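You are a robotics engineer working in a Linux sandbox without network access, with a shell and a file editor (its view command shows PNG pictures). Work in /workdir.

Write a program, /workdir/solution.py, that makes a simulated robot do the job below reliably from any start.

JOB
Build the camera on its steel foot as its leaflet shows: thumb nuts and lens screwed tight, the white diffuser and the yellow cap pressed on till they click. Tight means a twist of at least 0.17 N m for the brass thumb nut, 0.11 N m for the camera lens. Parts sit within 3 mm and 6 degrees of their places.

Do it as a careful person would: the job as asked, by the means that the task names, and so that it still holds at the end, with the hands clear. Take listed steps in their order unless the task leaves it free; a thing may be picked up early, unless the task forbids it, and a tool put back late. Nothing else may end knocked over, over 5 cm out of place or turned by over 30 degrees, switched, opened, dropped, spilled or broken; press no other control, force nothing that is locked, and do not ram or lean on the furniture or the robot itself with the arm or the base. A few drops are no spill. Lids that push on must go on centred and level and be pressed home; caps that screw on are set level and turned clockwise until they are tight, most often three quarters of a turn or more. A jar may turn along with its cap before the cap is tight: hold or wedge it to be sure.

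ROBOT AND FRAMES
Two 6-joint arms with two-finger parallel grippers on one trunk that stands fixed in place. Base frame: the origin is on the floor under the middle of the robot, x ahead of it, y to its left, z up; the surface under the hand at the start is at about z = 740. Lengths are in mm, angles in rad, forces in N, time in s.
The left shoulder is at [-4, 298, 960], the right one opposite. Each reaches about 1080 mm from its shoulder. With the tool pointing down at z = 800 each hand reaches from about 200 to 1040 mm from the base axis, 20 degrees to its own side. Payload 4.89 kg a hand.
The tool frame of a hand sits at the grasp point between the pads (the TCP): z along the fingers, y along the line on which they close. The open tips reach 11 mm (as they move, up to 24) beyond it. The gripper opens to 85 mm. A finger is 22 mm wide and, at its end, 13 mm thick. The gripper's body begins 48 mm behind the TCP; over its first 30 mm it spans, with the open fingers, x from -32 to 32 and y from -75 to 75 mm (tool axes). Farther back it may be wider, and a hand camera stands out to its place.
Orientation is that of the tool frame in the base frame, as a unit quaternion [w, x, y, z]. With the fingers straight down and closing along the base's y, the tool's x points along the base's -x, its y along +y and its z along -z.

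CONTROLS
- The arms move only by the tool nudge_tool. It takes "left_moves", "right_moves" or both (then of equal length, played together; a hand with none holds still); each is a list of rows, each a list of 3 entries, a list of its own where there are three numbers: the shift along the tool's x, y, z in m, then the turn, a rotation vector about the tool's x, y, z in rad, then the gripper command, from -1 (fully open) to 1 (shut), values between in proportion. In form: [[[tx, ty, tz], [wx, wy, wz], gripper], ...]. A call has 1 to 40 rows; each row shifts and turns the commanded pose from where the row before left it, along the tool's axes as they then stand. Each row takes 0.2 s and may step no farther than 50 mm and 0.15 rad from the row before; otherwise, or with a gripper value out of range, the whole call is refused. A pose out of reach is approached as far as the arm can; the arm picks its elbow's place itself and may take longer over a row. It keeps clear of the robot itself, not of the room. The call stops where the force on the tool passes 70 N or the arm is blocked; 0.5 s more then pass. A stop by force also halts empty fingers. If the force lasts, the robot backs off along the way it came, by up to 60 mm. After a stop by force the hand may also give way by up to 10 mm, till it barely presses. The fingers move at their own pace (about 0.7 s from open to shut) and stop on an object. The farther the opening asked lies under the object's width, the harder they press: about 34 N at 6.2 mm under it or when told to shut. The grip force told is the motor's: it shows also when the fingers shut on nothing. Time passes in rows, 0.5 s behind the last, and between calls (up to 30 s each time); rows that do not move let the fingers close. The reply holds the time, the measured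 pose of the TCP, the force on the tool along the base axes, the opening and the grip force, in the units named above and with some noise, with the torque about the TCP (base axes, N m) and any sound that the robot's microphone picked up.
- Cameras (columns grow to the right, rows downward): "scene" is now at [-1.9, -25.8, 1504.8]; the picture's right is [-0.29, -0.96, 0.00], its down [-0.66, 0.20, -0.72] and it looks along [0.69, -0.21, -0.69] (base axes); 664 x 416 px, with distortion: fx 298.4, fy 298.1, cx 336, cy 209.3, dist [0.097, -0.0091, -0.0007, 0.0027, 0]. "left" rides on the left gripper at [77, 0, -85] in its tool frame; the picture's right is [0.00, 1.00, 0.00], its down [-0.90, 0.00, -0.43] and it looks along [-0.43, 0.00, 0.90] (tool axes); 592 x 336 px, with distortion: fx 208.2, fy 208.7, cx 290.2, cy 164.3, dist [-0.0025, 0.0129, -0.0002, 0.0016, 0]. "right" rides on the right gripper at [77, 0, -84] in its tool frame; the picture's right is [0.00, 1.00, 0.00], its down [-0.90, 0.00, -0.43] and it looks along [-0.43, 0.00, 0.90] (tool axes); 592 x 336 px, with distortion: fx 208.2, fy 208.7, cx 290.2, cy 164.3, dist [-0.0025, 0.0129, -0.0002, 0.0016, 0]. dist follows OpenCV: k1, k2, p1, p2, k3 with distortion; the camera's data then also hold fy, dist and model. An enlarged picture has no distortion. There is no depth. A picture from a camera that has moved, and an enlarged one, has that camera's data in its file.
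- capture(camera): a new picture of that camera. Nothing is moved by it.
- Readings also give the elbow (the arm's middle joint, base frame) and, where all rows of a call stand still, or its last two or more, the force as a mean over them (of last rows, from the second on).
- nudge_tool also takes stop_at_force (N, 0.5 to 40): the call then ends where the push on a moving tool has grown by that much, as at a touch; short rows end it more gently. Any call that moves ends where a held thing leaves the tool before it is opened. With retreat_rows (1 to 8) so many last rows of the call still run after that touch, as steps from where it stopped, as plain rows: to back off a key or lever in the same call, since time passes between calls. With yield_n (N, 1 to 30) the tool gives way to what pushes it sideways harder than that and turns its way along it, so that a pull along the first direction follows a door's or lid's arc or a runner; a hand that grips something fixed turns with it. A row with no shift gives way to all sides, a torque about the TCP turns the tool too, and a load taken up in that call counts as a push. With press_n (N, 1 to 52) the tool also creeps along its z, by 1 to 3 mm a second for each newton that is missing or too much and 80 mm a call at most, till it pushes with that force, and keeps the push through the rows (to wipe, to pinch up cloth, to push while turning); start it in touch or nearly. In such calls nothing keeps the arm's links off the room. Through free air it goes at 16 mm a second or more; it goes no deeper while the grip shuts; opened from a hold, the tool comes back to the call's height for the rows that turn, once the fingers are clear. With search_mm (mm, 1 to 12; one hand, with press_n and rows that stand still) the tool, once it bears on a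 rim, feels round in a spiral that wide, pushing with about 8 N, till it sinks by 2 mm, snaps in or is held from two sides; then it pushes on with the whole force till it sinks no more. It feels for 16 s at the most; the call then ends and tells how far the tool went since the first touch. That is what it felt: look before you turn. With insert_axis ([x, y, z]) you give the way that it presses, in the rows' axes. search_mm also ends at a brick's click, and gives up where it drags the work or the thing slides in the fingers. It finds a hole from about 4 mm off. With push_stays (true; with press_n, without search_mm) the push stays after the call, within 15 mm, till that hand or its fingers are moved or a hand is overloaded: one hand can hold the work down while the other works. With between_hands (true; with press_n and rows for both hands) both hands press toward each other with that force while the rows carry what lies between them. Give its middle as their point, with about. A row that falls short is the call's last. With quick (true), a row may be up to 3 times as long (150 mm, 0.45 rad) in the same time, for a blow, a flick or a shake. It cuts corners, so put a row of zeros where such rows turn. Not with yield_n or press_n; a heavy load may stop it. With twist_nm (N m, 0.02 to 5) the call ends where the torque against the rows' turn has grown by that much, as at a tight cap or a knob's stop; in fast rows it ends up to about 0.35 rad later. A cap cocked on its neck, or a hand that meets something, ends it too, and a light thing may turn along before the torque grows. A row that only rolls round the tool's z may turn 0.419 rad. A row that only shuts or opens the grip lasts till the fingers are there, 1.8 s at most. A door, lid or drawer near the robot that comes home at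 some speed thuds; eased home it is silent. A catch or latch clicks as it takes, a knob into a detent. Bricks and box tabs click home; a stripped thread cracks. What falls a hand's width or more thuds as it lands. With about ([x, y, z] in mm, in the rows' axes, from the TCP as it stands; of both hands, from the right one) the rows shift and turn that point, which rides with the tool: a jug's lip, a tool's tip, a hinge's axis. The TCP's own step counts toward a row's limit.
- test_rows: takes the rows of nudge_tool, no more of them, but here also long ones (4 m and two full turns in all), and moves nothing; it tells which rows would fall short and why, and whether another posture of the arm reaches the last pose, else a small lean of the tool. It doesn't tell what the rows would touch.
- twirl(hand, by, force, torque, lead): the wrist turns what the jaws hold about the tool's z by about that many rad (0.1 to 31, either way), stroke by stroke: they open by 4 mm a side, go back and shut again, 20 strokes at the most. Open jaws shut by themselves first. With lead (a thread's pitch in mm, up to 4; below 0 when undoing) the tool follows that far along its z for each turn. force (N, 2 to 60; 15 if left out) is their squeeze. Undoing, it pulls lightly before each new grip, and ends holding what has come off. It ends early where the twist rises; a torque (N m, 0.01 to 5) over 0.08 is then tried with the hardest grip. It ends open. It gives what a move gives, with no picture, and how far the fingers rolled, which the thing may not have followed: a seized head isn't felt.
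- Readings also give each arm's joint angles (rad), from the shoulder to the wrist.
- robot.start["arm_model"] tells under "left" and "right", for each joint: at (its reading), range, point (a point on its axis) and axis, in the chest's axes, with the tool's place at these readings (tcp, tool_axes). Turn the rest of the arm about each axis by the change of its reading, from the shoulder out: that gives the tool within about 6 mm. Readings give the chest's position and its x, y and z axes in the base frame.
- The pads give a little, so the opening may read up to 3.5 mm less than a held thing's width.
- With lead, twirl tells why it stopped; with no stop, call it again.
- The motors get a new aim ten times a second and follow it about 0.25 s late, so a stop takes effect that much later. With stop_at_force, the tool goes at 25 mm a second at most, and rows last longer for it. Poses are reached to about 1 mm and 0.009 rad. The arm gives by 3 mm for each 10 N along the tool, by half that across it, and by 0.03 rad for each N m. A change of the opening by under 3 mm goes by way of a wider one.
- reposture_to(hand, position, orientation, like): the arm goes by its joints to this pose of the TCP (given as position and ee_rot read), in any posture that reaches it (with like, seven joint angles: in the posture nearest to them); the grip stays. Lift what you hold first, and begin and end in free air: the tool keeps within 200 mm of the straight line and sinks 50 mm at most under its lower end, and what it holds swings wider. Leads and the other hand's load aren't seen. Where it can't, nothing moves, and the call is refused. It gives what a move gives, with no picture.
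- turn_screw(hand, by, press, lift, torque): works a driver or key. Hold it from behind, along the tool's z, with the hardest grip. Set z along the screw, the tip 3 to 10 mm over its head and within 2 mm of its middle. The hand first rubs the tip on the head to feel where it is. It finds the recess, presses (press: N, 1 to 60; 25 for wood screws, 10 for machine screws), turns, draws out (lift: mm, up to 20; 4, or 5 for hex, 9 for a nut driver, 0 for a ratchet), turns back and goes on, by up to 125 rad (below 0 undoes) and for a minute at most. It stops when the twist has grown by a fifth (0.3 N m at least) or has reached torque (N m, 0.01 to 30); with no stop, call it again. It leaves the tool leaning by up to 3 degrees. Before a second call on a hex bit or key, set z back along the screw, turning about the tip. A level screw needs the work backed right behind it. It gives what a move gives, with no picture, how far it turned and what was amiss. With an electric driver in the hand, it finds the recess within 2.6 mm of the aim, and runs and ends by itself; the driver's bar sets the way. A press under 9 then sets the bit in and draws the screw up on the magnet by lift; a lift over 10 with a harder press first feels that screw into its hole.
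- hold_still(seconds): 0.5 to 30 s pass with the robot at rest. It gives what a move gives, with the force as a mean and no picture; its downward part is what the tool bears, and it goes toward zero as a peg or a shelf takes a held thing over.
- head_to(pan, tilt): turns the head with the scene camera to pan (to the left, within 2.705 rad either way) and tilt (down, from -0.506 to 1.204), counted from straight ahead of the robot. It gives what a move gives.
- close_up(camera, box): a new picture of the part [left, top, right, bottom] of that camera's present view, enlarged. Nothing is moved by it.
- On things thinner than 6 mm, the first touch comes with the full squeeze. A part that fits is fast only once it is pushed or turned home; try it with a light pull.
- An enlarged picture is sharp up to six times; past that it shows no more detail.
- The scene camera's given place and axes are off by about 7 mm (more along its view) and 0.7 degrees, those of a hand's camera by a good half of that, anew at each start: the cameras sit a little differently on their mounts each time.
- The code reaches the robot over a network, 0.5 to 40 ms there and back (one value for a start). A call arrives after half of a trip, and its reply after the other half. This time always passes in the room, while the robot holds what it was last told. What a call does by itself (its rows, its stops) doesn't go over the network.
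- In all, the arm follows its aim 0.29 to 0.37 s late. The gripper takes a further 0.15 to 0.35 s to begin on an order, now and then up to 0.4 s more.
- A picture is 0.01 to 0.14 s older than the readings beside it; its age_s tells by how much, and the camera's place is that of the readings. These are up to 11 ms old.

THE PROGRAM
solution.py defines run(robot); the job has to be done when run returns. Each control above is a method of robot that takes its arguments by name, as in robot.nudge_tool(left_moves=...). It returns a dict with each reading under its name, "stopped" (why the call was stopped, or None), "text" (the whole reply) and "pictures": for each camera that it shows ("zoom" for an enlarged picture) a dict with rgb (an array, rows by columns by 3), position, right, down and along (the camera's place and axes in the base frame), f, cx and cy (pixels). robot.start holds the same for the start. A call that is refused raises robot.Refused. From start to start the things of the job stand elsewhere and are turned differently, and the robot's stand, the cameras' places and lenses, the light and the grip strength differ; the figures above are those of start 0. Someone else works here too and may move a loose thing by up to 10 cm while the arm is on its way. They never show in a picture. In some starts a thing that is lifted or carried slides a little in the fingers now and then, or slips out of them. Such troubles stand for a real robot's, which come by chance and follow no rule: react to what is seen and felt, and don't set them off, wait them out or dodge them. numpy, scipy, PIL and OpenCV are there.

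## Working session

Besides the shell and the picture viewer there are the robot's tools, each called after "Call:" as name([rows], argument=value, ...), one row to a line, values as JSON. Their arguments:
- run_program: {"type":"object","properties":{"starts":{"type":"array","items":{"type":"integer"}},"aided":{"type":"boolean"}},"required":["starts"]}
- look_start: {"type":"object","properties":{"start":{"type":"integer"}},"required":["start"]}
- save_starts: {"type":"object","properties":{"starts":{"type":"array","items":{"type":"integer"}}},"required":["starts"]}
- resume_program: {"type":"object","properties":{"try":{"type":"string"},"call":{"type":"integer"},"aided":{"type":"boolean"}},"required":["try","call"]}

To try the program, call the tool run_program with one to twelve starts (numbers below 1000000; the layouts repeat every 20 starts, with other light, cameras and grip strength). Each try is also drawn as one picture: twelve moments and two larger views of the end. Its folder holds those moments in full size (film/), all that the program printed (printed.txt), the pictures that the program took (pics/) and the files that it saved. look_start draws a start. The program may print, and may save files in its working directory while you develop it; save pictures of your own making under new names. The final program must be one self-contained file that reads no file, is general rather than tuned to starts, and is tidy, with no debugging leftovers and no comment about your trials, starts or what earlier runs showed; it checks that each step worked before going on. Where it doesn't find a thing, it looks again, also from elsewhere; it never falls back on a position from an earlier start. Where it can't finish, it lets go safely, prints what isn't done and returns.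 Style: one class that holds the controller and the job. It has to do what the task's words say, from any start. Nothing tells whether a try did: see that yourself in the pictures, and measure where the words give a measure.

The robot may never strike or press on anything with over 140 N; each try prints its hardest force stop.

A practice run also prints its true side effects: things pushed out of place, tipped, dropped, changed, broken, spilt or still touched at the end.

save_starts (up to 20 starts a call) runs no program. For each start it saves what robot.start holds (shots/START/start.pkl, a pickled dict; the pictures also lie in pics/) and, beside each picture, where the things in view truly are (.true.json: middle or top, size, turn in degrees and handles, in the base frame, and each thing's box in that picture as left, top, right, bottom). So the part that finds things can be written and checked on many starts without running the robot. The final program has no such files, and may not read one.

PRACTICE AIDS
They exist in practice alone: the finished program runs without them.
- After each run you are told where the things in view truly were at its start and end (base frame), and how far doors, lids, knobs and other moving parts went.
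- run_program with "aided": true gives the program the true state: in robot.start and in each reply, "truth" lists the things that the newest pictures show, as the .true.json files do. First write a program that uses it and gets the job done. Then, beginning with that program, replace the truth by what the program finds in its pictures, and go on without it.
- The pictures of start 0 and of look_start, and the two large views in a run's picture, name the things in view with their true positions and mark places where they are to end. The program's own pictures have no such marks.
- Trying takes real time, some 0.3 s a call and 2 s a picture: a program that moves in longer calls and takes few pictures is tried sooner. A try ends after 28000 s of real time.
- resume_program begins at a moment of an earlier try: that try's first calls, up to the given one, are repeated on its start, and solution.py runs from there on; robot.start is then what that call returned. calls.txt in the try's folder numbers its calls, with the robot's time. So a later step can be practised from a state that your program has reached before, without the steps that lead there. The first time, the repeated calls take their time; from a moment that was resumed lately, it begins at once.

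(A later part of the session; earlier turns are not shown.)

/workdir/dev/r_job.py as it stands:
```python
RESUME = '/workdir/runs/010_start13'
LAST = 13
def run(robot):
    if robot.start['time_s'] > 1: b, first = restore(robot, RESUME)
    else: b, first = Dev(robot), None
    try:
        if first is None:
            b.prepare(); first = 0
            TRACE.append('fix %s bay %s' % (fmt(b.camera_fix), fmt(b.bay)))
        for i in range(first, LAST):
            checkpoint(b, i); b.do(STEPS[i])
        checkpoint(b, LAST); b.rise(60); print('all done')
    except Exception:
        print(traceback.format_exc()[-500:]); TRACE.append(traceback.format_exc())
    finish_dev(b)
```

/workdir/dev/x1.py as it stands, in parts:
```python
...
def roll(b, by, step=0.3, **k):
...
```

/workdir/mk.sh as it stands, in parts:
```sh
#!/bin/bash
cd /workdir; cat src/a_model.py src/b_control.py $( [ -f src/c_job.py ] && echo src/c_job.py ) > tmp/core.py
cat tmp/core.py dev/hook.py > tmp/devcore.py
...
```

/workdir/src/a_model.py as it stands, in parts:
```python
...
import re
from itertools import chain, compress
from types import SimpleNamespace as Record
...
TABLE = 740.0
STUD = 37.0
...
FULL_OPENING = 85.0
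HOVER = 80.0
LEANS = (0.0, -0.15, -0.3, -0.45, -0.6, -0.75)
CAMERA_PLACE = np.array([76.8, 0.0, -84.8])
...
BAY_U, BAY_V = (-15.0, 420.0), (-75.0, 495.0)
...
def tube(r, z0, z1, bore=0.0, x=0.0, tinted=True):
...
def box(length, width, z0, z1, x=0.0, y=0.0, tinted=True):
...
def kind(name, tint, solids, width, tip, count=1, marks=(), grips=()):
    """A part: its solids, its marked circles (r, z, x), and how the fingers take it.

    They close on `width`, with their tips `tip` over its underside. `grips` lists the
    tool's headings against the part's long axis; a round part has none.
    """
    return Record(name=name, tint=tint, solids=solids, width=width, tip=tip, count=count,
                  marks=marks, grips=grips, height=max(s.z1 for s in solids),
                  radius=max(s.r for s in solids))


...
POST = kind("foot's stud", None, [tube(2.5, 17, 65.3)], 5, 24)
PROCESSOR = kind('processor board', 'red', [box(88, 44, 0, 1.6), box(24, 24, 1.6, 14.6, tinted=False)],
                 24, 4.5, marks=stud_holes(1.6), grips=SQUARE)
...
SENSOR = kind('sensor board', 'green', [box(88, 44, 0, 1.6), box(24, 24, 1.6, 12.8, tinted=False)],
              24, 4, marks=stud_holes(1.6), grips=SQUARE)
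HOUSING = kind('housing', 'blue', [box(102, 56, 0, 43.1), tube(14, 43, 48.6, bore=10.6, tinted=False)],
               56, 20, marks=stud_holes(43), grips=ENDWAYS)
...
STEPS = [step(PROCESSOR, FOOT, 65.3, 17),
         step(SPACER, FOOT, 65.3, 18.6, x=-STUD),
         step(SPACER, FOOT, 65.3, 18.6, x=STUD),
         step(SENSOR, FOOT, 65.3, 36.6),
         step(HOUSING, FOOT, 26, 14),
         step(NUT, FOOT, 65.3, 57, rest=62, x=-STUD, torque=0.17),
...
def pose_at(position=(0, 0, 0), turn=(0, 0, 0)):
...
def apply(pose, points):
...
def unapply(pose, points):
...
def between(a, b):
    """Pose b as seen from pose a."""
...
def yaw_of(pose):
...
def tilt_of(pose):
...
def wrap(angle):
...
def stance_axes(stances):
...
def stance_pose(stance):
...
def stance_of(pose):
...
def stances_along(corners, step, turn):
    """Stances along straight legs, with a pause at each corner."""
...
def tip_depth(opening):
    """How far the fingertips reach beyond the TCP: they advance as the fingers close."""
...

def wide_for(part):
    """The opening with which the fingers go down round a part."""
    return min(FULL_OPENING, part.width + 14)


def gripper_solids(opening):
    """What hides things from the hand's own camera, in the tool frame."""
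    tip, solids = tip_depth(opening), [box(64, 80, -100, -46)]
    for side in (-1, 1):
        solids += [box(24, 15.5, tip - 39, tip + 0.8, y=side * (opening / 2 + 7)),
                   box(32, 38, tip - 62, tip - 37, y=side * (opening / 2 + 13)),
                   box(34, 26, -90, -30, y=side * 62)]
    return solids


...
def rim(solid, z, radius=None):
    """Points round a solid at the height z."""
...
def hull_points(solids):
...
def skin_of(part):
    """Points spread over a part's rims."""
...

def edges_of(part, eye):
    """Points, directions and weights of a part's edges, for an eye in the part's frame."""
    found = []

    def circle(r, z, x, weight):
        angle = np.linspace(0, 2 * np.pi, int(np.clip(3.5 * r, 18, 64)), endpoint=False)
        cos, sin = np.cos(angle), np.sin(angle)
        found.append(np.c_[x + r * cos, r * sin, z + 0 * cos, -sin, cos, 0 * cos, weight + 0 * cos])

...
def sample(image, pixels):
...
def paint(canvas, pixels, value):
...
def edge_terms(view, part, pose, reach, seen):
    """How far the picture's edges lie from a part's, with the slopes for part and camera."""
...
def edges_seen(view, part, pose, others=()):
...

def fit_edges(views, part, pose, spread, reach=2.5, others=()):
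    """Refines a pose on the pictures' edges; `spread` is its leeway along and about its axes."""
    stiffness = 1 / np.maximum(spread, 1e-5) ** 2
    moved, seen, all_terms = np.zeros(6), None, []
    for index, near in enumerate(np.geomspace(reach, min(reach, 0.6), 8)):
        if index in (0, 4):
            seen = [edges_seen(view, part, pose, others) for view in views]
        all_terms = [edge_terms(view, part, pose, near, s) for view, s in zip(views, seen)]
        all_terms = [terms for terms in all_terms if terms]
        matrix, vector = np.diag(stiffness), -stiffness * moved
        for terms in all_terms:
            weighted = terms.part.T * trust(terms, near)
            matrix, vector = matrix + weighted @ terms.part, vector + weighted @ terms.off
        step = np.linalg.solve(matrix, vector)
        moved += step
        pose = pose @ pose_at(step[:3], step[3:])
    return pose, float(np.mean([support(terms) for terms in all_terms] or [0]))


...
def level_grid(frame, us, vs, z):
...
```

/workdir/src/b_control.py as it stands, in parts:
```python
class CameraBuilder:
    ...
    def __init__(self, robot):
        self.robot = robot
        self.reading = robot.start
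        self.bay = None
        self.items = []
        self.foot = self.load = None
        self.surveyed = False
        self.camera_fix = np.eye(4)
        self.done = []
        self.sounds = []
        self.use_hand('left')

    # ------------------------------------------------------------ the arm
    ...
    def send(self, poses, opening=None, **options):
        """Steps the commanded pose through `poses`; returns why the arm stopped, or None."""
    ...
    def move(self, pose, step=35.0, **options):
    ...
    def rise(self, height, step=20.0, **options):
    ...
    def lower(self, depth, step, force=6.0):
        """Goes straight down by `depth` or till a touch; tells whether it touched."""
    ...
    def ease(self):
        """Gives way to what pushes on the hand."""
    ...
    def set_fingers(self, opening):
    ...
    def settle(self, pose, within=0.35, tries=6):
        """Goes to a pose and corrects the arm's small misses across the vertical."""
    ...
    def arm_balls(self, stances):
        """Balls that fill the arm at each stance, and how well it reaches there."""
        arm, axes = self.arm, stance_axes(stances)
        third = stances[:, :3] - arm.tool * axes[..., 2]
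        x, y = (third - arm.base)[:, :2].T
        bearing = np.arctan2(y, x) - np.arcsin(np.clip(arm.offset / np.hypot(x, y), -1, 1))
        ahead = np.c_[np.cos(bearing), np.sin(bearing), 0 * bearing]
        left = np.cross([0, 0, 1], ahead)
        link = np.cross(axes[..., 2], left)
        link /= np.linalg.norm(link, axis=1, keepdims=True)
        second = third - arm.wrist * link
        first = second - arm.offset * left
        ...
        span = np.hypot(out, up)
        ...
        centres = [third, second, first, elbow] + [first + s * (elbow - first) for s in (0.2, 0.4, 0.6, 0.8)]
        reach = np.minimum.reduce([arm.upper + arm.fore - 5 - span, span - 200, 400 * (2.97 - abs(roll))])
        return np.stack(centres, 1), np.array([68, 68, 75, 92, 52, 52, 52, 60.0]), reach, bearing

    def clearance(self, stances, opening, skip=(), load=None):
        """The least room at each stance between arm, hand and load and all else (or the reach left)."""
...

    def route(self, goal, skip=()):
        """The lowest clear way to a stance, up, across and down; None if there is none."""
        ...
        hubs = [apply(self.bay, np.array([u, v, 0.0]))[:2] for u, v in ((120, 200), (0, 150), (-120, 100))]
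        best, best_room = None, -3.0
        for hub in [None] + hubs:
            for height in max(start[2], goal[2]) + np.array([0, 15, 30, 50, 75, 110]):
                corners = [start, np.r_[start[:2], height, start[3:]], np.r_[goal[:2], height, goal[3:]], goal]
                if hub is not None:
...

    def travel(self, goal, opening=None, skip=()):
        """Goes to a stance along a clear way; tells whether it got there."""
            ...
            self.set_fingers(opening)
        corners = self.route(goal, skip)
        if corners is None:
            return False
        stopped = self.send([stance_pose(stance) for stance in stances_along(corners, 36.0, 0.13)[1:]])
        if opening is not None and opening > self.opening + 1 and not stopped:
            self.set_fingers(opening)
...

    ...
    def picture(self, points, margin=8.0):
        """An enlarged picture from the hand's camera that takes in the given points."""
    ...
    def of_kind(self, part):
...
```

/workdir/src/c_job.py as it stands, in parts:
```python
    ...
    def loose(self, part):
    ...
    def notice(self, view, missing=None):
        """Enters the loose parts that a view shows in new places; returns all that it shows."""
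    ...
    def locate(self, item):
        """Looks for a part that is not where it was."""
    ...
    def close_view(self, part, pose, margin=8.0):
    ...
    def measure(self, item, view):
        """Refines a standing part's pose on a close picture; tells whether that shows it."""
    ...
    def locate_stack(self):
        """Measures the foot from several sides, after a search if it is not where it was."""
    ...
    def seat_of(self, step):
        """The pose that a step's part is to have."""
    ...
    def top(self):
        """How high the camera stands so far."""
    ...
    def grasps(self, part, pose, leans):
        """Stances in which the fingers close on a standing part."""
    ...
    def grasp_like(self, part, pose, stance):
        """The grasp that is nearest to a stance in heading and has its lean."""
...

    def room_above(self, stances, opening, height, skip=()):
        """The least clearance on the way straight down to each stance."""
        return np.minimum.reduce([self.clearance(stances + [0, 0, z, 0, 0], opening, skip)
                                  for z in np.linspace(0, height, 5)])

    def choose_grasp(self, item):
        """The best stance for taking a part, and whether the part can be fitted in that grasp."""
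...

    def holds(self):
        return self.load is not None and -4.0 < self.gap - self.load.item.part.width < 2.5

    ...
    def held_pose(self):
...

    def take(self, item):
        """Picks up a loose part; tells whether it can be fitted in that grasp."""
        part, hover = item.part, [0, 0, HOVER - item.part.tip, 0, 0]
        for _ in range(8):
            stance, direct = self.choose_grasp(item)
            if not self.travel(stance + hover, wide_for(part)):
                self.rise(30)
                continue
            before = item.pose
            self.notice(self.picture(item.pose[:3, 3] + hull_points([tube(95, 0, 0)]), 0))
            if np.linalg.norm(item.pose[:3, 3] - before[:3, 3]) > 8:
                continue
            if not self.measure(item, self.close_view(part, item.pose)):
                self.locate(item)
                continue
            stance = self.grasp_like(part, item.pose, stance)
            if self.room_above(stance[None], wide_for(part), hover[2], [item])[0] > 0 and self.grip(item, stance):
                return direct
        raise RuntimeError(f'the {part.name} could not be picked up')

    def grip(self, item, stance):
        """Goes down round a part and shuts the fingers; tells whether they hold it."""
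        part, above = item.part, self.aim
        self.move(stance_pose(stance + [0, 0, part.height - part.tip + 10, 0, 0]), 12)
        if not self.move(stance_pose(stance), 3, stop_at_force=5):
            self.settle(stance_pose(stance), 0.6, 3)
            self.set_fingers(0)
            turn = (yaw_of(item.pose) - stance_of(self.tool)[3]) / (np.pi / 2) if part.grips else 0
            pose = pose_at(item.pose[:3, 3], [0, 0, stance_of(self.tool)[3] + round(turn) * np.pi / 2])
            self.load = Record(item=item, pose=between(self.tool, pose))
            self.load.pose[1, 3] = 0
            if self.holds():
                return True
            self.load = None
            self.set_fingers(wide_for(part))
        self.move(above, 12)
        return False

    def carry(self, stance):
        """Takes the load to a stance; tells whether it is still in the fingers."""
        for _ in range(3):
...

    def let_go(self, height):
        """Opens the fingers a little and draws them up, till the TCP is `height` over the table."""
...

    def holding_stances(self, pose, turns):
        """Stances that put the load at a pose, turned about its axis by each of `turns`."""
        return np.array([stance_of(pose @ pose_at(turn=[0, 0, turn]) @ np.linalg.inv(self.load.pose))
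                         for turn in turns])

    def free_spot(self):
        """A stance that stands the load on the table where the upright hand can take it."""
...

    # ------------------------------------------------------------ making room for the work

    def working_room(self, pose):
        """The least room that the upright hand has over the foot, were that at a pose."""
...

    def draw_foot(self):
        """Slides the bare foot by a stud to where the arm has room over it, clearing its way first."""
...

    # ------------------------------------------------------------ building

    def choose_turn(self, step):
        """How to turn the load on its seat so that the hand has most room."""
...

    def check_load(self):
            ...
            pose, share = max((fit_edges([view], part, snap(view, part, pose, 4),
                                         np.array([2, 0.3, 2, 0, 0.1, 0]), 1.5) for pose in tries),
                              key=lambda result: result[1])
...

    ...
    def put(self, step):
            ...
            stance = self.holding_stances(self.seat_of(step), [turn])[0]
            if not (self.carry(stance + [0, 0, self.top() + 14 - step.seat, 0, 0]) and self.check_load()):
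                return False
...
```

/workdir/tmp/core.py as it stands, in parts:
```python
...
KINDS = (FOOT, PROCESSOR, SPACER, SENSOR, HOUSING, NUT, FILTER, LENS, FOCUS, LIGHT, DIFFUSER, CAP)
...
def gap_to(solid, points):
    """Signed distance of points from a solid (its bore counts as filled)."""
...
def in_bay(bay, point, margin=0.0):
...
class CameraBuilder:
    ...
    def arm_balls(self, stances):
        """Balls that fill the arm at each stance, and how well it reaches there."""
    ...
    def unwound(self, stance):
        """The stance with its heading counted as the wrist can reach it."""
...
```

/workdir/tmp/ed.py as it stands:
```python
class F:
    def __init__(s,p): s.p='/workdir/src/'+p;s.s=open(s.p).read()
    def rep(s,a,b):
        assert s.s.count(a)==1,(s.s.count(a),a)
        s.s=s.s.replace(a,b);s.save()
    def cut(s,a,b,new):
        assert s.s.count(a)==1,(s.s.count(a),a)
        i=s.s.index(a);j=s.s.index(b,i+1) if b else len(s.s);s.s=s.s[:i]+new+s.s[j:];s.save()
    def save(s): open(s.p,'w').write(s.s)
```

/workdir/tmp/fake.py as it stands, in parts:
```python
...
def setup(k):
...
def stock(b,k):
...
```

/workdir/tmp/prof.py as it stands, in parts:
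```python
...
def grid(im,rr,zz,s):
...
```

```bash
cd /workdir/tmp && python3 - <<'E'
from ed import F
a=F('a_model.py')
a.rep("LEANS = (0.0, -0.15, -0.3, -0.45, -0.6, -0.75)","LEANS = (0.0, -0.15, -0.3, -0.45, -0.6, -0.75, -0.9)\nDOWN = np.array([0.0, 0.0, -1.0])")
a.cut("def wide_for(part)","def gripper_solids",'''def wide_for(width):
    """The opening with which the fingers go down round a part."""
    return min(FULL_OPENING, width + 14)


''')
a.rep('''    return Record(name=name, tint=tint, solids=solids, width=width, tip=tip, count=count,
                  marks=marks, grips=grips, height=max(s.z1 for s in solids),
                  radius=max(s.r for s in solids))''','''    height = max(s.z1 for s in solids)
    return Record(name=name, tint=tint, solids=solids, width=width, tip=tip, count=count, marks=marks,
                  grips=grips, height=height, middle=np.array([0, 0, height / 2]), radius=max(s.r for s in solids))''')
a.rep('''def edges_of(part, eye):''','''def flanks_of(part):
    """Where the fingers can close on a fallen part: the part's axis, the width, and points to bear on."""
    body = part.solids[0]
    if body.half is None:
        heights = np.arange(body.z0 + 0.5, body.z1)
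        return [(1, 2 * body.r, np.outer(heights, [0, 0, 1]))]
    along = np.arange(-body.half[0] + 1, body.half[0], 1 if body.z1 < 5 else 4)
    face = np.array([(x, 0, z) for x in along for z in np.arange(0.8, body.z1, 4)])
    flanks = [(1, 2 * body.half[1], face)]
    if part is HOUSING:
        corners = rim(box(*(2 * body.half - 3), 0, 0), body.z1 / 2)
        edge = np.vstack(np.linspace(corners, np.roll(corners, 1, 0), 50))
        flanks.append((2, body.z1, edge[abs(edge[:, 0]) > 36]))
    return flanks


def level_poses(part, pose, axis):
    """The poses, near the given one, in which an axis of the part lies level."""
    spins = [0.0] if part.grips else np.arctan2(pose[2, 1], pose[2, 0]) + np.arange(0, np.pi, np.pi / 8)
    middle, poses = apply(pose, part.middle), []
    for spun in (pose @ pose_at(turn=[0, 0, spin]) for spin in spins):
        way = spun[:3, axis]
        if abs(way[2]) < (0.4 if part.grips else 0.12):
            turn = np.cross(way, way * [1, 1, 0]) / np.hypot(*way[:2])
            poses.append(pose_at(middle, turn) @ pose_at(-middle) @ spun)
    return poses


def best_tip(patch, hull, floors):
    """Where the fingertips cover most of a patch, and how much they cover; all in the tool's axes.

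    They keep the part's hull off the palm, and stay over the floors (way down, distance).
    """
    x, z = (grid.ravel() for grid in np.meshgrid(np.arange(patch[:, 0].min() - 8, patch[:, 0].max() + 8),
                                                 np.arange(patch[:, 2].min(), hull[:, 2].min() + 60)))
    free = np.all([x * down[0] + 11 * abs(down[0]) + z * down[2] < far - 1.3 for down, far in floors], axis=0)
    if not free.any():
        return None, 0
    x, z = x[free], z[free]
    covered = (abs(x[:, None] - patch[:, 0]) < 9.5) & (abs(z[:, None] - patch[:, 2] - 14) < 13)
    cover = np.minimum(covered.sum(1), 18)
    off_centre = abs(covered @ patch[:, 0] / np.maximum(covered.sum(1), 1) - x)
    best = np.argmax(cover - 0.05 * z - 0.1 * off_centre)
    return np.array([x[best], patch[0, 1], z[best]]), cover[best]


def edges_of(part, eye):''')
a.cut("def fit_edges(","        for terms in all_terms:",'''def fit_edges(views, part, pose, spread, reach=2.5, others=(), frame=np.eye(4)):
    """Refines a pose on the pictures' edges; `spread` is its leeway along and about the frame's axes."""
    axes = np.kron(np.eye(2), pose[:3, :3].T @ frame[:3, :3])
    stiffness = axes / np.maximum(spread, 1e-4) ** 2 @ axes.T
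    moved, seen, all_terms = np.zeros(6), None, []
    for index, near in enumerate(np.geomspace(reach, min(reach, 0.6), 8)):
        if index in (0, 4):
            seen = [edges_seen(view, part, pose, others) for view in views]
        all_terms = [edge_terms(view, part, pose, near, s) for view, s in zip(views, seen)]
        all_terms = [terms for terms in all_terms if terms]
        matrix, vector = stiffness, -stiffness @ moved
''')
b=F('b_control.py')
b.rep("""        self.sounds = []
""","""        self.sounds = []
        self.kept_free = []
""")
b.rep("""        best, best_room = None, -3.0
""","""        lowest, best, best_room = max(start[2], goal[2]), None, -3.0
        if self.load and abs(goal[4] - start[4]) > 0.3:
            swing = apply(self.load.pose, hull_points(self.load.item.part.solids))[:, ::2]
            lowest = max(lowest, TABLE + 10 + max(27, np.linalg.norm(swing, axis=1).max()))
""")
b.rep("for height in max(start[2], goal[2]) + np.array([0, 15, 30, 50, 75, 110]):","for height in lowest + np.array([0, 10, 20, 35, 50, 75, 110, 160]):")
b.rep("""        stopped = self.send([stance_pose(stance) for stance in stances_along(corners, 36.0, 0.13)[1:]])
""","""        path = stances_along(corners, *((20.0, 0.1) if self.load else (36.0, 0.13)))
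        stopped = self.send([stance_pose(stance) for stance in path[1:]])
""")
c=F('c_job.py')
c.cut("    def choose_grasp","    def holds",'''    def choose_grasp(self, item, skip=()):
        """The best stance for taking a standing part, and whether it can be fitted in that grasp."""
        part = item.part
        stances = self.grasps(part, item.pose, LEANS)
        room = self.room_above(stances, wide_for(part.width), HOVER - part.tip, [item, *skip])
        direct = stances[:, 4] == 0
        if part.grips:
            direct &= abs(np.sin(stances[:, 3] - yaw_of(item.pose))) < 0.5
        cost = (0.1 * abs(wrap(stances[:, 3] - stance_of(self.aim)[3])) + 4 * abs(stances[:, 4])
                + 2.0 * ~direct + 0.25 * np.maximum(12 - room, 0))
        cost[room < 1] = np.inf
        return (stances[cost.argmin()], direct[cost.argmin()]) if cost.min() < np.inf else (None, False)

    def make_room(self, item):
        """Sets aside a part that keeps the hand from another."""
        part = item.part
        others = [other for other in self.items if not other.placed and other is not item]
        others.sort(key=lambda other: np.linalg.norm(other.pose[:3, 3] - item.pose[:3, 3]))
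        for skip in [[other] for other in others] + [others[:count] for count in (2, 3, 4)]:
            if len(self.kept_free) < 3 and self.choose_grasp(item, skip)[0] is not None:
                around = np.vstack([other.pose[:3, 3] + hull_points([tube(other.part.radius + 30, 0, 0)])
                                    for other in [item] + skip])
                return self.clear_away(skip, around)
        raise RuntimeError(f'the hand has no room at the {part.name}')

    def clear_away(self, items, zone):
        """Sets parts aside, out of the zone that some points span."""
        self.kept_free.append(zone)
        for item in items:
            self.take(item)
            self.set_aside()
        self.kept_free.pop()

''')
c.rep("self.gap - self.load.item.part.width < 2.5","self.gap - self.load.width < 2.5")
c.cut("    def take(self","    def carry",'''    def take(self, item):
        """Picks up a loose part; tells whether it can be fitted in that grasp."""
        part, hover = item.part, [0, 0, HOVER - item.part.tip, 0, 0]
        for _ in range(14):
            if tilt_of(item.pose) > 0.12:
                self.turn_up(item)
                continue
            stance, direct = self.choose_grasp(item)
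            if stance is None:
                self.make_room(item)
                continue
            if not self.travel(stance + hover, wide_for(part.width)):
                self.rise(30)
                continue
            before = item.pose
            self.notice(self.picture(item.pose[:3, 3] + hull_points([tube(95, 0, 0)]), 0))
            if np.linalg.norm(item.pose[:3, 3] - before[:3, 3]) > 8:
                continue
            if not self.measure(item, self.close_view(part, item.pose)):
                self.locate(item)
                continue
            stance = self.grasp_like(part, item.pose, stance)
            pose = item.pose if part.grips else pose_at(item.pose[:3, 3], [0, 0, stance[3]])
            load = Record(item=item, pose=between(stance_pose(stance), pose), width=part.width, down=DOWN)
            if self.room_above(stance[None], self.opening, hover[2], [item])[0] > 0 and self.grip(load, stance):
                return direct
        raise RuntimeError(f'the {part.name} could not be picked up')

    def grip(self, load, stance):
        """Goes down round a part and shuts the fingers; tells whether they hold it."""
        above, goal = self.aim, stance_pose(stance)
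        depth = apply(load.pose, hull_points(load.item.part.solids)) @ goal[2, :3]
        self.move(pose_at([0, 0, np.clip(depth.max() + 34, 8, above[2, 3] - goal[2, 3])]) @ goal, 12)
        if not self.move(goal, 3, stop_at_force=5):
            self.settle(goal, 0.6, 3)
            self.set_fingers(0)
            self.load = load
            load.pose[[0, 2], 3] += between(self.tool, goal)[[0, 2], 3]
            if self.holds():
                return True
            self.load = None
            self.set_fingers(wide_for(load.width))
        self.move(above, 12)
        return False

''')
c.cut("    def let_go","    # ------------------------------------------------------------ making room",'''    def carry_low(self, stance):
        """Takes the load to a stance over the camera, close over the bench for as long as there is room."""
        start = stance_of(self.aim)
        stances = np.linspace(stance, np.r_[start[:2], stance[2:]], 40)
        stances[:, 2] = start[2] - self.held_height + 16
        clear = np.flatnonzero(self.room_above(stances, self.gap, stance[2] - stances[0, 2], load=self.load) > 8)
        if self.held_height < 10 and len(clear) and clear[0] < 35:
            self.carry(stances[clear[0]])
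        return self.carry(stance)

    def let_go(self, height):
        """Opens the fingers a little and draws them up, till the TCP is `height` over the table."""
        load = self.load
        load.item.pose, self.load = self.held_pose, None
        self.set_fingers(load.width + 9)
        self.rise(TABLE + height - self.aim[2, 3], 10)

    def free_map(self, but):
        """For each mm of the bay, from its corner on, how far the nearest thing or border is."""
        corner = [BAY_U[0], BAY_V[0]]
        free = np.zeros((int(np.ptp(BAY_V)), int(np.ptp(BAY_U))), np.uint8)
        free[20:-40, 35:-25] = 1
        for points in self.kept_free + [apply(item.pose, hull_points(item.part.solids))
                                        for item in self.items if item is not but]:
            paint(free, unapply(self.bay, points)[:, :2] - corner, 0)
        distances = cv2.distanceTransform(free, cv2.DIST_L2, 5)
        return lambda points: sample(distances, unapply(self.bay, points)[..., :2] - corner)

    def free_spot(self, load):
        """A stance that lays a load on the table where the hand can well take it again, or None."""
        part = load.item.part
        down, middle = load.pose[:3, :3] @ load.down, apply(load.pose, part.middle)
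        spots = level_grid(self.bay, np.arange(45.0, 380, 20), np.arange(-35.0, 420, 20), 0).reshape(-1, 3)
        headings = np.linspace(-np.pi, np.pi, 12, endpoint=False)
        stances = np.array([[*spot, heading, np.arctan2(down[0], down[2])] for spot in spots for heading in headings])
        skin = apply(load.pose, skin_of(part)) - middle
        outlines = stances[:, None, :3] + np.vstack([skin, skin[::2] / 2]) @ stance_axes(stances).swapaxes(1, 2)
        free = self.free_map(load.item)(outlines).min(1)
        stances, free = stances[free > 7], free[free > 7]
        if load.down is DOWN:
            crosswise = abs(load.pose[1, 0]) > 0.7
            again = [stances * [1, 1, 1, 1, 0] + [0, 0, part.tip + tip_depth(part.width), crosswise * np.pi / 2, 0]]
        else:
            height = max((skin @ down).max(), 10) + 12
            again = [stances * [1, 1, 1, 1, 0] + [0, 0, height, 0, lean] for lean in (-0.85, 0.7)]
        far = np.linalg.norm(stances[:, :2] - load.item.pose[:2, 3], axis=1)
        stances[:, :3] -= stance_axes(stances) @ middle
        stances[:, 2] = TABLE + ((skin + middle) @ down).max()
        room, later = (np.minimum.reduce([self.room_above(some, wide_for(load.width), 60, [load.item], levels=2)
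                                          for some in group]) for group in ([stances], again))
        cost = (0.02 * far + 0.6 * abs(wrap(stances[:, 3] - stance_of(self.aim)[3]))
                - np.minimum.reduce([room + 6, later, 2 * free]).clip(max=24))
        cost[room < 3] = np.inf
        return stances[cost.argmin()] if np.isfinite(cost).any() else None

    def set_aside(self):
        """Lays the load on a free spot, or looks for it if it has slipped out."""
        load, item = self.load, self.load.item
        item.pose = self.held_pose
        stance = self.free_spot(load) if self.holds() else stance_of(self.aim)
        if stance is None:
            raise RuntimeError(f'there is no free spot for the {item.part.name}')
        if self.carry(stance + [0, 0, 14, 0, 0]):
            self.lower(26, 1.0, 3)
        if self.holds():
            self.let_go(max(HOVER + 25, self.aim[2, 3] - TABLE + 60))
            if load.down is DOWN:
                item.pose = pose_at([*item.pose[:2, 3], TABLE], [0, 0, yaw_of(item.pose)])
            else:
                self.locate(item)
        else:
            print(f'The {item.part.name} slipped out of the fingers.')
            item.pose, self.load = pose_at([*self.held_pose[:2, 3], TABLE]), None
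            self.rise(max(TABLE + HOVER + 25 - self.aim[2, 3], 20))
            self.locate(item)

    # ------------------------------------------------------------ standing up what has fallen

    def turnings(self, item):
        """Ways of gripping a fallen part so that it can be laid down on another side, as (cost, load, stance)."""
        part, ways = item.part, []
        slope = 1.05 if part in (PROCESSOR, SENSOR) else np.pi / 2
        downs = [DOWN] + [np.array([side * np.sin(slope), 0, -np.cos(slope)]) for side in (-1, 1)]
        for axis, width, patch in flanks_of(part):
            for pose in level_poses(part, item.pose, axis):
                lying = -np.round(pose[2, :3] / abs(pose[2, :3]).max() * 0.51)
                across = np.arctan2(-pose[0, axis], pose[1, axis])
                for heading, lean, down in product((across, across + np.pi), np.arange(-1.2, 0.9, 0.15),
                                                   [*downs, lying]):
                    tool = stance_pose(np.r_[apply(pose, part.middle), heading, lean])
                    inside = between(tool, pose)
                    later = inside[:3, :3] @ down
                    swing = np.arctan2(later[0], later[2])
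                    if abs(later[1]) < 0.1 and -1.21 < swing < 1.2:
                        hull = apply(inside, hull_points(part.solids))
                        tip, cover = best_tip(apply(inside, patch), hull,
                                              [(-tool[2, :3], tool[2, 3] - TABLE), (later, (hull @ later).max())])
                        if cover > 3.5:
                            tool = tool @ pose_at(tip - [0, 0, tip_depth(width)])
                            cost = (self.rank(down) + 3 / cover + (lean + 0.1) ** 2 + (swing + 0.1) ** 2
                                    + 0.1 * abs(wrap(heading - stance_of(self.aim)[3])))
                            ways.append((cost, Record(item=item, pose=between(tool, pose), width=width, down=down),
                                         stance_of(tool)))
        return ways

    def rank(self, down):
        return 8 * (down[2] + abs(down[1]))

    def turn_up(self, item):
        """Takes a fallen part with a leaning hand and lays it down upright, or a quarter turn nearer to that."""
        ways = []
        for cost, load, stance in self.turnings(item):
            room = self.room_above(stance[None], wide_for(load.width), HOVER, [item], levels=3)[0]
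            if room > 1:
                ways.append((cost + 0.1 * max(12 - room, 0), load, stance))
        ways.sort(key=lambda way: way[0])
        for _, load, stance in ways[:8] + ways[8::4]:
            if self.free_spot(load) is not None \\
                    and self.travel(stance + [0, 0, HOVER, 0, 0], wide_for(load.width)):
                if self.grip(load, stance):
                    self.set_aside()
                else:
                    self.locate(item)
                return
        raise RuntimeError(f'the fallen {item.part.name} cannot be stood up')

''')
c.rep('''    def room_above(self, stances, opening, height, skip=()):
        """The least clearance on the way straight down to each stance."""
        return np.minimum.reduce([self.clearance(stances + [0, 0, z, 0, 0], opening, skip)
                                  for z in np.linspace(0, height, 5)])''','''    def room_above(self, stances, opening, height, skip=(), load=None, levels=5):
        """The least clearance on the way straight down to each stance."""
        return np.minimum.reduce([self.clearance(stances + [0, 0, z, 0, 0], opening, skip, load)
                                  for z in np.linspace(0, height, levels)])''')
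c.cut("    def draw_foot","    # ------------------------------------------------------------ building",'''    def choose_lane(self):
        """How to slide the foot to where the arm has room: the shift, the lane it sweeps, and what is in that."""
        start, lanes = self.foot.pose[:3, 3], []
        spots = level_grid(self.bay, np.arange(80.0, 320, 10), np.arange(60.0, 400, 10), 0).reshape(-1, 3)
        for spot in sorted(spots, key=lambda spot: np.linalg.norm(spot - start)):
            way = spot - start
            poses = [pose_at(way) @ self.foot.pose, pose_at(spot, [0, 0, np.arctan2(way[1], way[0])])]
            if len(lanes) < 40 and min(self.working_room(pose) for pose in poses) > 10:
                lane = np.vstack([apply(pose, hull_points([box(150, 110, 0, 0)])) for pose in [self.foot.pose, *poses]])
                outline = cv2.convexHull(lane[:, :2].astype(np.float32))
                blocking = [item for item in self.items if not item.placed
                            and any(cv2.pointPolygonTest(outline, tuple(point[:2]), False) > 0
                                    for point in apply(item.pose, skin_of(item.part)))]
                lanes.append((way, lane, blocking))
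        if not lanes:
            raise RuntimeError('the arm has no room to work on the bench')
        return min(lanes, key=lambda lane: np.linalg.norm(lane[0]) + 30 * len(lane[2]))

    def draw_foot(self):
        """Slides the foot by a stud to where the arm has room over it, clearing its way first."""
        way, lane, blocking = self.choose_lane()
        self.clear_away(blocking, lane)
        start = self.foot.pose[:3, 3]
        studs = [self.foot.pose @ pose_at([x, 0, 0]) for x in (-STUD, STUD)]
        post = Record(part=POST, pose=max(studs, key=lambda pose: pose[:3, 3] @ way))
        stance, _ = self.choose_grasp(post)
        if stance is None:
            return self.make_room(post)
        load = Record(item=post, pose=between(stance_pose(stance), post.pose), width=POST.width)
        if self.travel(stance + [0, 0, HOVER - POST.tip, 0, 0], wide_for(POST.width)) and self.grip(load, stance):
            self.move(pose_at(way) @ self.aim, 4, stop_at_force=25)
            self.ease()
            self.let_go(HOVER + 40)
            ahead = post.pose[:3, 3] - start - 0.7 * way
            self.foot.pose = pose_at([*post.pose[:2, 3], TABLE], [0, 0, np.arctan2(ahead[1], ahead[0])]) \\
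                @ pose_at([-STUD, 0, 0])
        self.locate_stack()

''')
c.rep('''    def choose_turn(self''','''    def holding_stances(self, pose, turns):
        """Stances that put the load at a pose, turned about its axis by each of `turns`."""
        return np.array([stance_of(pose @ pose_at(turn=[0, 0, turn]) @ np.linalg.inv(self.load.pose))
                         for turn in turns])

    def choose_turn(self''')
c.rep("if not (self.carry(stance + [0, 0, self.top() + 14","if not (self.carry_low(stance + [0, 0, self.top() + 14")
c.rep("np.array([2, 0.3, 2, 0, 0.1, 0]), 1.5) for pose in tries)","np.array([2, 0.3, 2, 0, 0.1, 0]), 1.5, frame=view.tool) for pose in tries)")
a=F('a_model.py')
a.rep("from itertools import chain, compress","from itertools import chain, compress, product")
E
cd .. && ./mk.sh dev/r_job.py && cd tmp && export OMP_NUM_THREADS=1 OPENBLAS_NUM_THREADS=1 && cat > t_plan.py <<'E'
"""dry planning over all layouts with the kinematic fake"""
from fake import *
def dry(b):
    def grip(load,stance): b.move(stance_pose(stance)); b.set_fingers(load.width); b.load=load; b.log.append('%s%s'%(load.item.part.name[:5],'' if stance[4]==0 else '(%.1f)'%stance[4])); return True
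    b.grip=grip;b.log=[]
    b.picture=b.close_view=lambda *a:None;b.notice=lambda *a:[];b.measure=lambda *a:True;b.locate_stack=lambda:None;b.locate=lambda i:None
    b.lower=lambda d,*a:b.rise(-14)
    b.ease=lambda:None
    tr=b.travel
    def travel(*a,**k):
        r=tr(*a,**k)
        if not r: b.log.append('NOWAY')
        return r
    b.travel=travel
    mv=b.move
    b.move=lambda p,s=35.,**k:mv(p,max(s,20))
if __name__=='__main__':
  for k in map(int,sys.argv[1:]) if len(sys.argv)>1 else range(20):
    f,b=setup(k);stock(b,k);dry(b);t=time.time()
    b.move(stance_pose(np.r_[apply(b.bay,np.array([150,150,200.])),0,0]))
    try:
        for _ in range(4):
            if b.working_room(b.foot.pose)<=4: b.draw_foot();b.log.append('foot %s'%unapply(b.bay,b.foot.pose[:3,3]).round())
        for s in STEPS:
            it=b.loose(s.part)[0]
            for _ in range(4):
                if b.take(it): break
                b.set_aside()
            else: raise RuntimeError('loop')
            st=b.holding_stances(b.seat_of(s),[b.choose_turn(s)])[0]
            b.carry_low(st+[0,0,b.top()+14-s.seat,0,0]);b.move(stance_pose(st));b.let_go(max(b.top(),s.seat+it.part.height)+40);it.placed=True
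    except RuntimeError as e: b.log.append('FAIL '+str(e))
    print(k,round(time.time()-t),' '.join(b.log),flush=True)
E
python3 t_plan.py 0 1 2 3 4 5 6 7 8 9 > p1.txt 2>&1 & python3 t_plan.py 10 11 12 13 14 15 16 17 18 19 > p2.txt 2>&1; wait; cat p1.txt p2.txt
```

```text
0 9 proce(-0.8) proce space space senso housi thumb(-0.5) thumb thumb colou lens NOWAY NOWAY NOWAY NOWAY NOWAY NOWAY NOWAY NOWAY NOWAY NOWAY NOWAY NOWAY NOWAY NOWAY FAIL the focus ring could not be picked up
1 5 NOWAY NOWAY NOWAY NOWAY NOWAY NOWAY NOWAY NOWAY NOWAY NOWAY NOWAY NOWAY NOWAY NOWAY FAIL the processor board could not be picked up
2 6 lens(-0.1) proce(-0.6) proce space space senso(-0.3) senso housi thumb thumb colou lens focus(-0.3) focus light diffu dust 
3 6 proce(-0.5) proce space space senso housi thumb thumb colou lens(-0.1) lens focus(-0.5) focus light(-0.5) light diffu dust 
4 8 proce(-0.6) proce space space senso housi thumb(-0.3) thumb thumb(-0.6) thumb colou lens(-0.5) lens focus(-0.1) focus light(-0.3) light diffu dust 
5 6 proce(-0.5) proce space space senso housi thumb(-0.1) thumb thumb colou lens focus(-0.8) focus light diffu dust 
6 5 proce(-0.5) proce space space senso(-0.5) senso housi thumb thumb colou lens focus(-0.3) focus light diffu dust 
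7 7 proce(-0.1) proce space space senso housi thumb(-0.6) thumb thumb colou lens focus(-0.3) focus light diffu dust (-0.1) dust 
8 5 proce space space senso housi thumb thumb colou lens(-0.5) lens focus(-0.6) focus light diffu dust 
9 7 proce(-0.5) proce space space senso(-0.3) senso housi thumb thumb(-0.5) thumb colou lens(-0.5) lens focus(-0.6) NOWAY NOWAY NOWAY FAIL there is no clear way for the focus ring
10 9 proce(-0.5) proce space space senso housi thumb thumb colou lens focus(-0.8) focus NOWAY NOWAY NOWAY NOWAY NOWAY NOWAY NOWAY NOWAY NOWAY NOWAY NOWAY NOWAY NOWAY NOWAY FAIL the light ring could not be picked up
11 8 focus foot'(-0.3) foot [ 95. 249.   0.] proce(-0.1) proce space space senso housi thumb thumb(-0.6) thumb colou lens focus light(-0.3) light diffu dust 
12 5 proce(-0.6) proce space space senso housi thumb(-0.5) thumb thumb colou lens focus light diffu dust 
13 9 proce(-0.6) proce space(-0.3) space space senso housi thumb(-0.5) thumb thumb(-0.3) thumb colou lens(-0.3) lens focus(-0.6) focus light(-0.5) light diffu dust 
14 5 NOWAY NOWAY NOWAY NOWAY NOWAY NOWAY NOWAY NOWAY NOWAY NOWAY NOWAY NOWAY NOWAY NOWAY FAIL the processor board could not be picked up
15 8 proce space space senso housi thumb thumb(-0.6) thumb colou lens(-0.1) lens focus light(-0.8) NOWAY NOWAY NOWAY FAIL there is no clear way for the light ring
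Traceback (most recent call last):
  File "/workdir/tmp/t_plan.py", line 25, in <module>
    it=b.loose(s.part)[0]
       ~~~~~~~~~~~~~~~^^^
IndexError: list index out of range
```

```bash
cd /workdir/tmp && export OMP_NUM_THREADS=1 OPENBLAS_NUM_THREADS=1 && cat > t_route.py <<'E'
from t_plan import *
import t_plan
for k in map(int,sys.argv[1:]):
    f,b=setup(k);stock(b,k);dry(b)
    b.move(stance_pose(np.r_[apply(b.bay,np.array([150,150,200.])),0,0]))
    rt=b.route
    def route(goal,skip=()):
        r=rt(goal,skip)
        if r is None:
            s,g=b.unwound(stance_of(b.aim)),b.unwound(goal);op=b.gap if b.load else b.opening
            print(k,'start',unapply(b.bay,s[:3]),s[3:],'goal',unapply(b.bay,g[:3]),g[3:],'bearing',b.arm_balls(np.array([s,g]))[3],'ends',b.clearance(np.array([s,g]),op,skip,b.load))
            h=max(s[2],g[2])+20;hub=apply(b.bay,np.array([120,200,0.]))[:2]
            cs=[s,np.r_[s[:2],h,s[3:]],np.r_[hub,h,s[3:]],np.r_[hub,h,s[3],0],np.r_[hub,h,g[3],0],np.r_[hub,h,g[3:]],np.r_[g[:2],h,g[3:]],g]
            for a,c in zip(cs,cs[1:]):
                p=np.linspace(a,c,9);print('   ',b.clearance(p,op,skip,b.load).round(),b.arm_balls(p)[2].round())
            raise RuntimeError('x')
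        return r
    b.route=route
    try:
        for s in STEPS:
            it=b.loose(s.part)[0]
            while not b.take(it): b.set_aside()
            st=b.holding_stances(b.seat_of(s),[b.choose_turn(s)])[0]
            b.carry_low(st+[0,0,b.top()+14-s.seat,0,0]);b.move(stance_pose(st));b.let_go(max(b.top(),s.seat+it.part.height)+40);it.placed=True
    except RuntimeError as e: pass
E
python3 t_route.py 0 1 9 10 14 15
```

```text
0 start [143.09 289.77 162.  ] [-2.04 -0.  ] goal [247.03 376.74 102.09] [-2.09  0.  ] bearing [0.14 0.11] ends [19.57 11.5 ]
    [20. 22. 24. 27. 29. 31. 34. 36. 38.] [114. 114. 113. 112. 111. 111. 110. 109. 109.]
    [38. 37. 37. 38. 41. 46. 52. 60. 92.] [109. 120. 131. 142. 152. 163. 174. 185. 196.]
    [92. 92. 92. 92. 92. 92. 92. 92. 92.] [196. 196. 196. 196. 196. 196. 196. 196. 196.]
    [92. 92. 93. 93. 93. 93. 93. 93. 93.] [196. 196. 196. 196. 196. 196. 196. 196. 196.]
    [93. 93. 93. 93. 93. 93. 93. 93. 93.] [196. 196. 196. 196. 196. 196. 196. 196. 196.]
    [ 93.  55.  47.  38.  37.  41.  48.  22. -15.] [196. 170. 144. 118.  91.  65.  38.  12. -15.]
    [-15. -12. -10.  -8.  -6.  -4.  -2.  -0.  12.] [-15. -12. -10.  -8.  -6.  -4.  -2.  -0.   2.]
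1 start [150. 150. 200.] [0. 0.] goal [239.41 334.51 105.16] [ 2.3  -0.15] bearing [0.06 0.15] ends [185.57  25.15]
    [186. 185. 184. 183. 182. 181. 180. 179. 178.] [176. 175. 174. 173. 172. 171. 170. 169. 168.]
    [178. 175. 172. 168. 165. 161. 158. 154. 150.] [168. 165. 162. 158. 155. 151. 148. 144. 140.]
    [150. 150. 150. 150. 150. 150. 150. 150. 150.] [140. 140. 140. 140. 140. 140. 140. 140. 140.]
    [150. 150. 150. 150. 150. 150. 150. 150. 150.] [140. 140. 140. 140. 140. 140. 140. 140. 140.]
    [150. 153. 155. 157. 159. 161. 163. 165. 167.] [140. 143. 145. 147. 149. 151. 153. 155. 157.]
    [167. 147. 126. 105.  85.  64.  43.  22.  -9.] [157. 137. 116.  95.  75.  54.  33.  12.  -9.]
    [-9. -6. -2. 12. 15. 18. 20. 23. 25.] [-9. -6. -2.  2.  5.  8. 10. 13. 15.]
9 start [371.87 394.7   26.94] [-2.44 -0.6 ] goal [258.3  285.    40.94] [ 3.14 -0.6 ] bearing [0.27 0.3 ] ends [ 8.33 34.01]
    [8. 8. 8. 8. 8. 8. 8. 8. 8.] [76. 76. 76. 76. 76. 76. 76. 76. 76.]
    [  8.  30.  24.  22.  31.   0. -22. -28. -24.] [ 76.  85.  95. 106. 118. 133. 149. 149. 125.]
    [-24. -25. -25. -25. -24. -23. -23. -24. -25.] [125. 131. 138. 147. 157. 169. 170. 163. 156.]
    [-25. -25. -24. -24. -25. -25. -24. -24. -25.] [156. 207. 207. 207. 207. 207. 207. 207. -14.]
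    [-25. -24. -25. -24. -22. -24. -25. -25. -24.] [-14. -12. -10.  -9.  -8.  -7.  -6.  -6.  -6.]
    [-24. -24. -23. -16.  -1.  14.  31.  37.  34.] [-6.  0.  6. 11. 16. 21. 25. 29. 32.]
    [34. 34. 34. 34. 34. 34. 34. 34. 34.] [32. 32. 32. 32. 32. 32. 32. 32. 32.]
10 start [ 92.17 267.14 162.  ] [-1.61 -0.  ] goal [347.22 396.71 101.64] [-2.86 -0.3 ] bearing [0.18 0.02] ends [24.06 12.85]
    [24. 26. 28. 31. 33. 35. 37. 40. 42.] [156. 155. 154. 154. 153. 152. 151. 151. 150.]
    [42. 41. 41. 41. 43. 46. 49. 54. 60.] [150. 156. 162. 168. 173. 179. 185. 190. 196.]
    [60. 60. 60. 60. 60. 60. 60. 60. 60.] [196. 196. 196. 196. 196. 196. 196. 196. 196.]
    [60. 93. 95. 96. 62. 58. 54. 51. 16.] [196. 196. 196. 196. 196. 195. 132.  69.   6.]
    [16. 17. 18. 19. 20. 20. 21. 21. 21.] [ 6.  7.  8.  9. 10. 10. 11. 11. 11.]
    [21. 25. 27. 30. 32. 34. 36. 37. -9.] [11. 15. 17. 20. 22. 24. 26. 27. -9.]
    [-9. -7. -6. -4. -2. -1. 11. 12. 13.] [-9. -7. -6. -4. -2. -1.  1.  2.  3.]
14 start [150. 150. 200.] [0. 0.] goal [236.98 404.99 104.9 ] [ 2.79 -0.75] bearing [0.1  0.29] ends [144.11  15.82]
    [144. 143. 142. 142. 141. 140. 139. 138. 137.] [134. 133. 132. 132. 131. 130. 129. 128. 127.]
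    [137. 134. 130. 127. 123. 119. 115. 112. 108.] [127. 124. 120. 117. 113. 109. 105. 102.  98.]
    [108. 108. 108. 108. 108. 108. 108. 108. 108.] [98. 98. 98. 98. 98. 98. 98. 98. 98.]
    [108. 108. 108. 108. 108. 108. 108. 108. 108.] [98. 98. 98. 98. 98. 98. 98. 98. 98.]
    [108. 127. 146. 163. 163. 162. 159. 153. 145.] [ 98. 117. 136. 153. 153. 152. 149. 143. 135.]
    [145. 145. 144. 144. 123.  94.  65.  36.  -3.] [135. 135. 134. 134. 113.  84.  55.  26.  -3.]
    [-3. -1. 11. 12. 14. 15. 15. 16. 16.] [-3. -1.  1.  2.  4.  5.  5.  6.  6.]
15 start [373.14 415.07  24.59] [-2.88 -0.75] goal [339.34 190.66  38.59] [ 1.57 -0.75] bearing [-0.01  0.08] ends [ 4.58 20.58]
    [ 5.  6.  8. 10. 11. 13. 14. 16. 18.] [12. 12. 12. 12. 12. 12. 12. 12. 12.]
    [ 18.  20.  19.   4. -22. -24. -24.  -5.  -2.] [12. 10.  9.  8.  6.  5.  2.  0. -2.]
    [-2. 11. 13. 14. 14. 14. 13. 11. -1.] [-2.  1.  3.  4.  4.  4.  3.  1. -1.]
    [-1. 22. 21. 11. 16. 20. 25. 23. 15.] [ -1. 222. 225. 225. 225. 225. 225. 225. 225.]
    [15. 13. 11.  9.  7.  6.  5.  5.  5.] [225. 218. 211. 203. 195. 187. 179. 170. 161.]
    [  5.  -9. -19.  -2.  -7.  -5.  12.  27.  31.] [161. 154. 147. 139. 129. 119. 108.  96.  83.]
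    [31. 29. 27. 26. 24. 23. 22. 21. 21.] [83. 83. 84. 84. 84. 84. 84. 84. 84.]
```

```bash
cd /workdir/tmp && python3 - <<'E'
from ed import F
b=F('b_control.py')
b.cut("    def route(self","    def travel",'''    def ways_to(self, start, goal):
        """Corners of ways between two stances, the low and direct ones first."""
        lowest = min(start[2], goal[2])
        if self.load:
            hull = apply(self.load.pose, hull_points(self.load.item.part.solids))
            leans = np.linspace([0, 0, 0, *start[3:]], [0, 0, 0, *goal[3:]], 5)
            lowest = max(lowest, TABLE + 13 - (stance_axes(leans)[:, 2] @ hull.T).min())
        heights = lowest + np.array([0, 10, 20, 35, 55, 80, 115, 160, 220])
        lifted = []
        for end in (start, goal):
            above = np.array([np.r_[end[:2], max(end[2], height), end[3:]] for height in heights])
            within = np.flatnonzero(self.arm_balls(above)[2] > 0)
            lifted.append(above[np.minimum(range(len(heights)), within[-1] if len(within) else 0)])
        for up, down in zip(*lifted):
            yield [start, up, down, goal]
        hubs = [apply(self.bay, np.array([u, v, 0.0]))[:2] for u, v in ((220, 250), (120, 150), (-60, 120))]
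        for (up, down, height), hub in product(zip(*lifted, heights), hubs):
            turns = np.linspace(start[3], goal[3], 11)
            yield [start, up, np.r_[hub, height, turns[5], (start[4] + goal[4]) / 2], down, goal]
            yield [start, up, np.r_[hub, height, turns[1], start[4]], np.r_[hub, height, turns[9], goal[4]], down, goal]
            yield [start, up, *(np.r_[hub, height, turns[i], 0] for i in (2, 8)), down, goal]

    def route(self, goal):
        """The first clear way to a stance, else the least narrow one; None if all are blocked."""
        ends = np.array([self.unwound(stance_of(self.aim)), self.unwound(goal)])
        opening = self.gap if self.load else self.opening
        rooms = self.clearance(ends, opening, load=self.load)
        best, best_room = None, -4.0
        for corners in self.ways_to(*ends):
            path = stances_along(corners, 12.0, 0.08)
            wanted = np.minimum.reduce([room + 0.3 * np.linalg.norm((path - end) * [1, 1, 0, 100, 100], axis=1) - 1
                                        for room, end in zip(rooms, ends)]).clip(max=10)
            room = (self.clearance(path, opening, load=self.load) - wanted).min()
            if room >= 0:
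                return corners
            if room > best_room:
                best, best_room = corners, room
        return best

''')
b.rep("def travel(self, goal, opening=None, skip=()):","def travel(self, goal, opening=None):")
b.rep("self.route(goal, skip)","self.route(goal)")
b.rep("400 * (2.97 - abs(roll))","200 * (2.97 - abs(roll))")
c=F('c_job.py')
c.rep("""                + 2.0 * ~direct + 0.25 * np.maximum(12 - room, 0))
""","""                + 2.0 * ~direct + 0.25 * np.maximum(12 - room, 0)
                + 0.04 * np.maximum(30 - self.arm_balls(stances + [0, 0, HOVER, 0, 0])[2], 0))
""")
E
cd .. && ./mk.sh dev/r_job.py && cd tmp && python3 - <<'E'
s=open('t_plan.py').read()
s=s.replace("f,b=setup(k);stock(b,k);dry(b);","f,b=setup(k%20);stock(b,k%20);shuffle(b,k);dry(b);")
s=s.replace("if __name__==","""def shuffle(b,k):
    rng=np.random.default_rng(k)
    for p in KINDS:
        while len(b.of_kind(p))<p.count: b.items.append(Record(part=p,pose=b.bay@pose_at([0,-500,0]),placed=False))
    todo=[i for i in b.items if k>=20 or not in_bay(b.bay,i.pose[:3,3])]
    if k>=20 and rng.random()<.7: todo=[i for i in todo if i is not b.foot]
    for i in todo: i.pose=b.bay@pose_at([0,-900,0])
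    for i in sorted(todo,key=lambda i:-i.part.radius):
        for _ in range(3000):
            pose=b.bay@pose_at([rng.uniform(20,385),rng.uniform(-40,460),0] if i is not b.foot else [rng.uniform(60,180),rng.uniform(140,380),0],[0,0,rng.uniform(-3.14,3.14)])
            P=apply(pose,skin_of(i.part));L=unapply(b.bay,P)
            if L[:,0].min()<5 or L[:,0].max()>405 or L[:,1].max()>480 or np.linalg.norm(pose[:2,3]-b.arm.base[:2])>1090: continue
            if all(min(gap_to(o.part.solids[0],unapply(o.pose,np.vstack([P,pose[:3,3]]))*[1,1,0]+[0,0,1]).min(),np.linalg.norm(o.pose[:2,3]-pose[:2,3])-25)>20 for o in b.items if o is not i): i.pose=pose;break
if __name__==""")
s=s.replace("' '.join(b.log),flush","' '.join(l for l in b.log if '(-0.9' in l or 'FAIL' in l or 'NOWAY' in l or 'foot' in l),len(b.log),flush")
open('t_plan.py','w').write(s)
E
export OMP_NUM_THREADS=1 OPENBLAS_NUM_THREADS=1; python3 t_plan.py $(seq 0 2 59) > p1.txt 2>&1 & python3 t_plan.py $(seq 1 2 59) > p2.txt 2>&1; wait; cat p1.txt p2.txt | sort -n | awk 'NF>3 {print; next} {printf "%s:%s/%s ",$1,$2,$3}'
```

```text
0:5/15 1:6/18 2:5/17 3:6/17 4:6/19 5:6/16 6:6/16 7:7/17 8:6/15 9:8/18 10:7/16 11 9 foot'(-0.3) foot [ 95. 249.   0.] 19
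12:6/15 13:10/20 14:7/16 15:9/16 16:7/16 17:6/16 18:6/16 19:8/18 20:5/14 21:7/16 22:7/16 23:6/16 24:8/17 25:7/17 26:7/16 27:7/17 28:7/16 29:8/17 30:6/15 31 2 FAIL the hand has no room at the housing 6
32:4/14 33:6/16 34:11/20 35 3 FAIL the hand has no room at the housing 6
36 2 FAIL the hand has no room at the housing 5
37:7/17 38:6/16 39:7/16 40 7 dust (-0.9) 16
41:7/16 42 9 foot' foot [106. 281.   0.] 18
43 0 FAIL the hand has no room at the processor board 1
44:6/16 45:8/17 46:8/17 47 10 light(-0.9) 17
48:7/16 49:11/19 50:6/15 51:7/18 52:6/15 53:9/18 54 0 FAIL the hand has no room at the processor board 1
55:6/15 56 4 FAIL the hand has no room at the sensor board 6
57:7/17 58:8/18 59:6/17 
```

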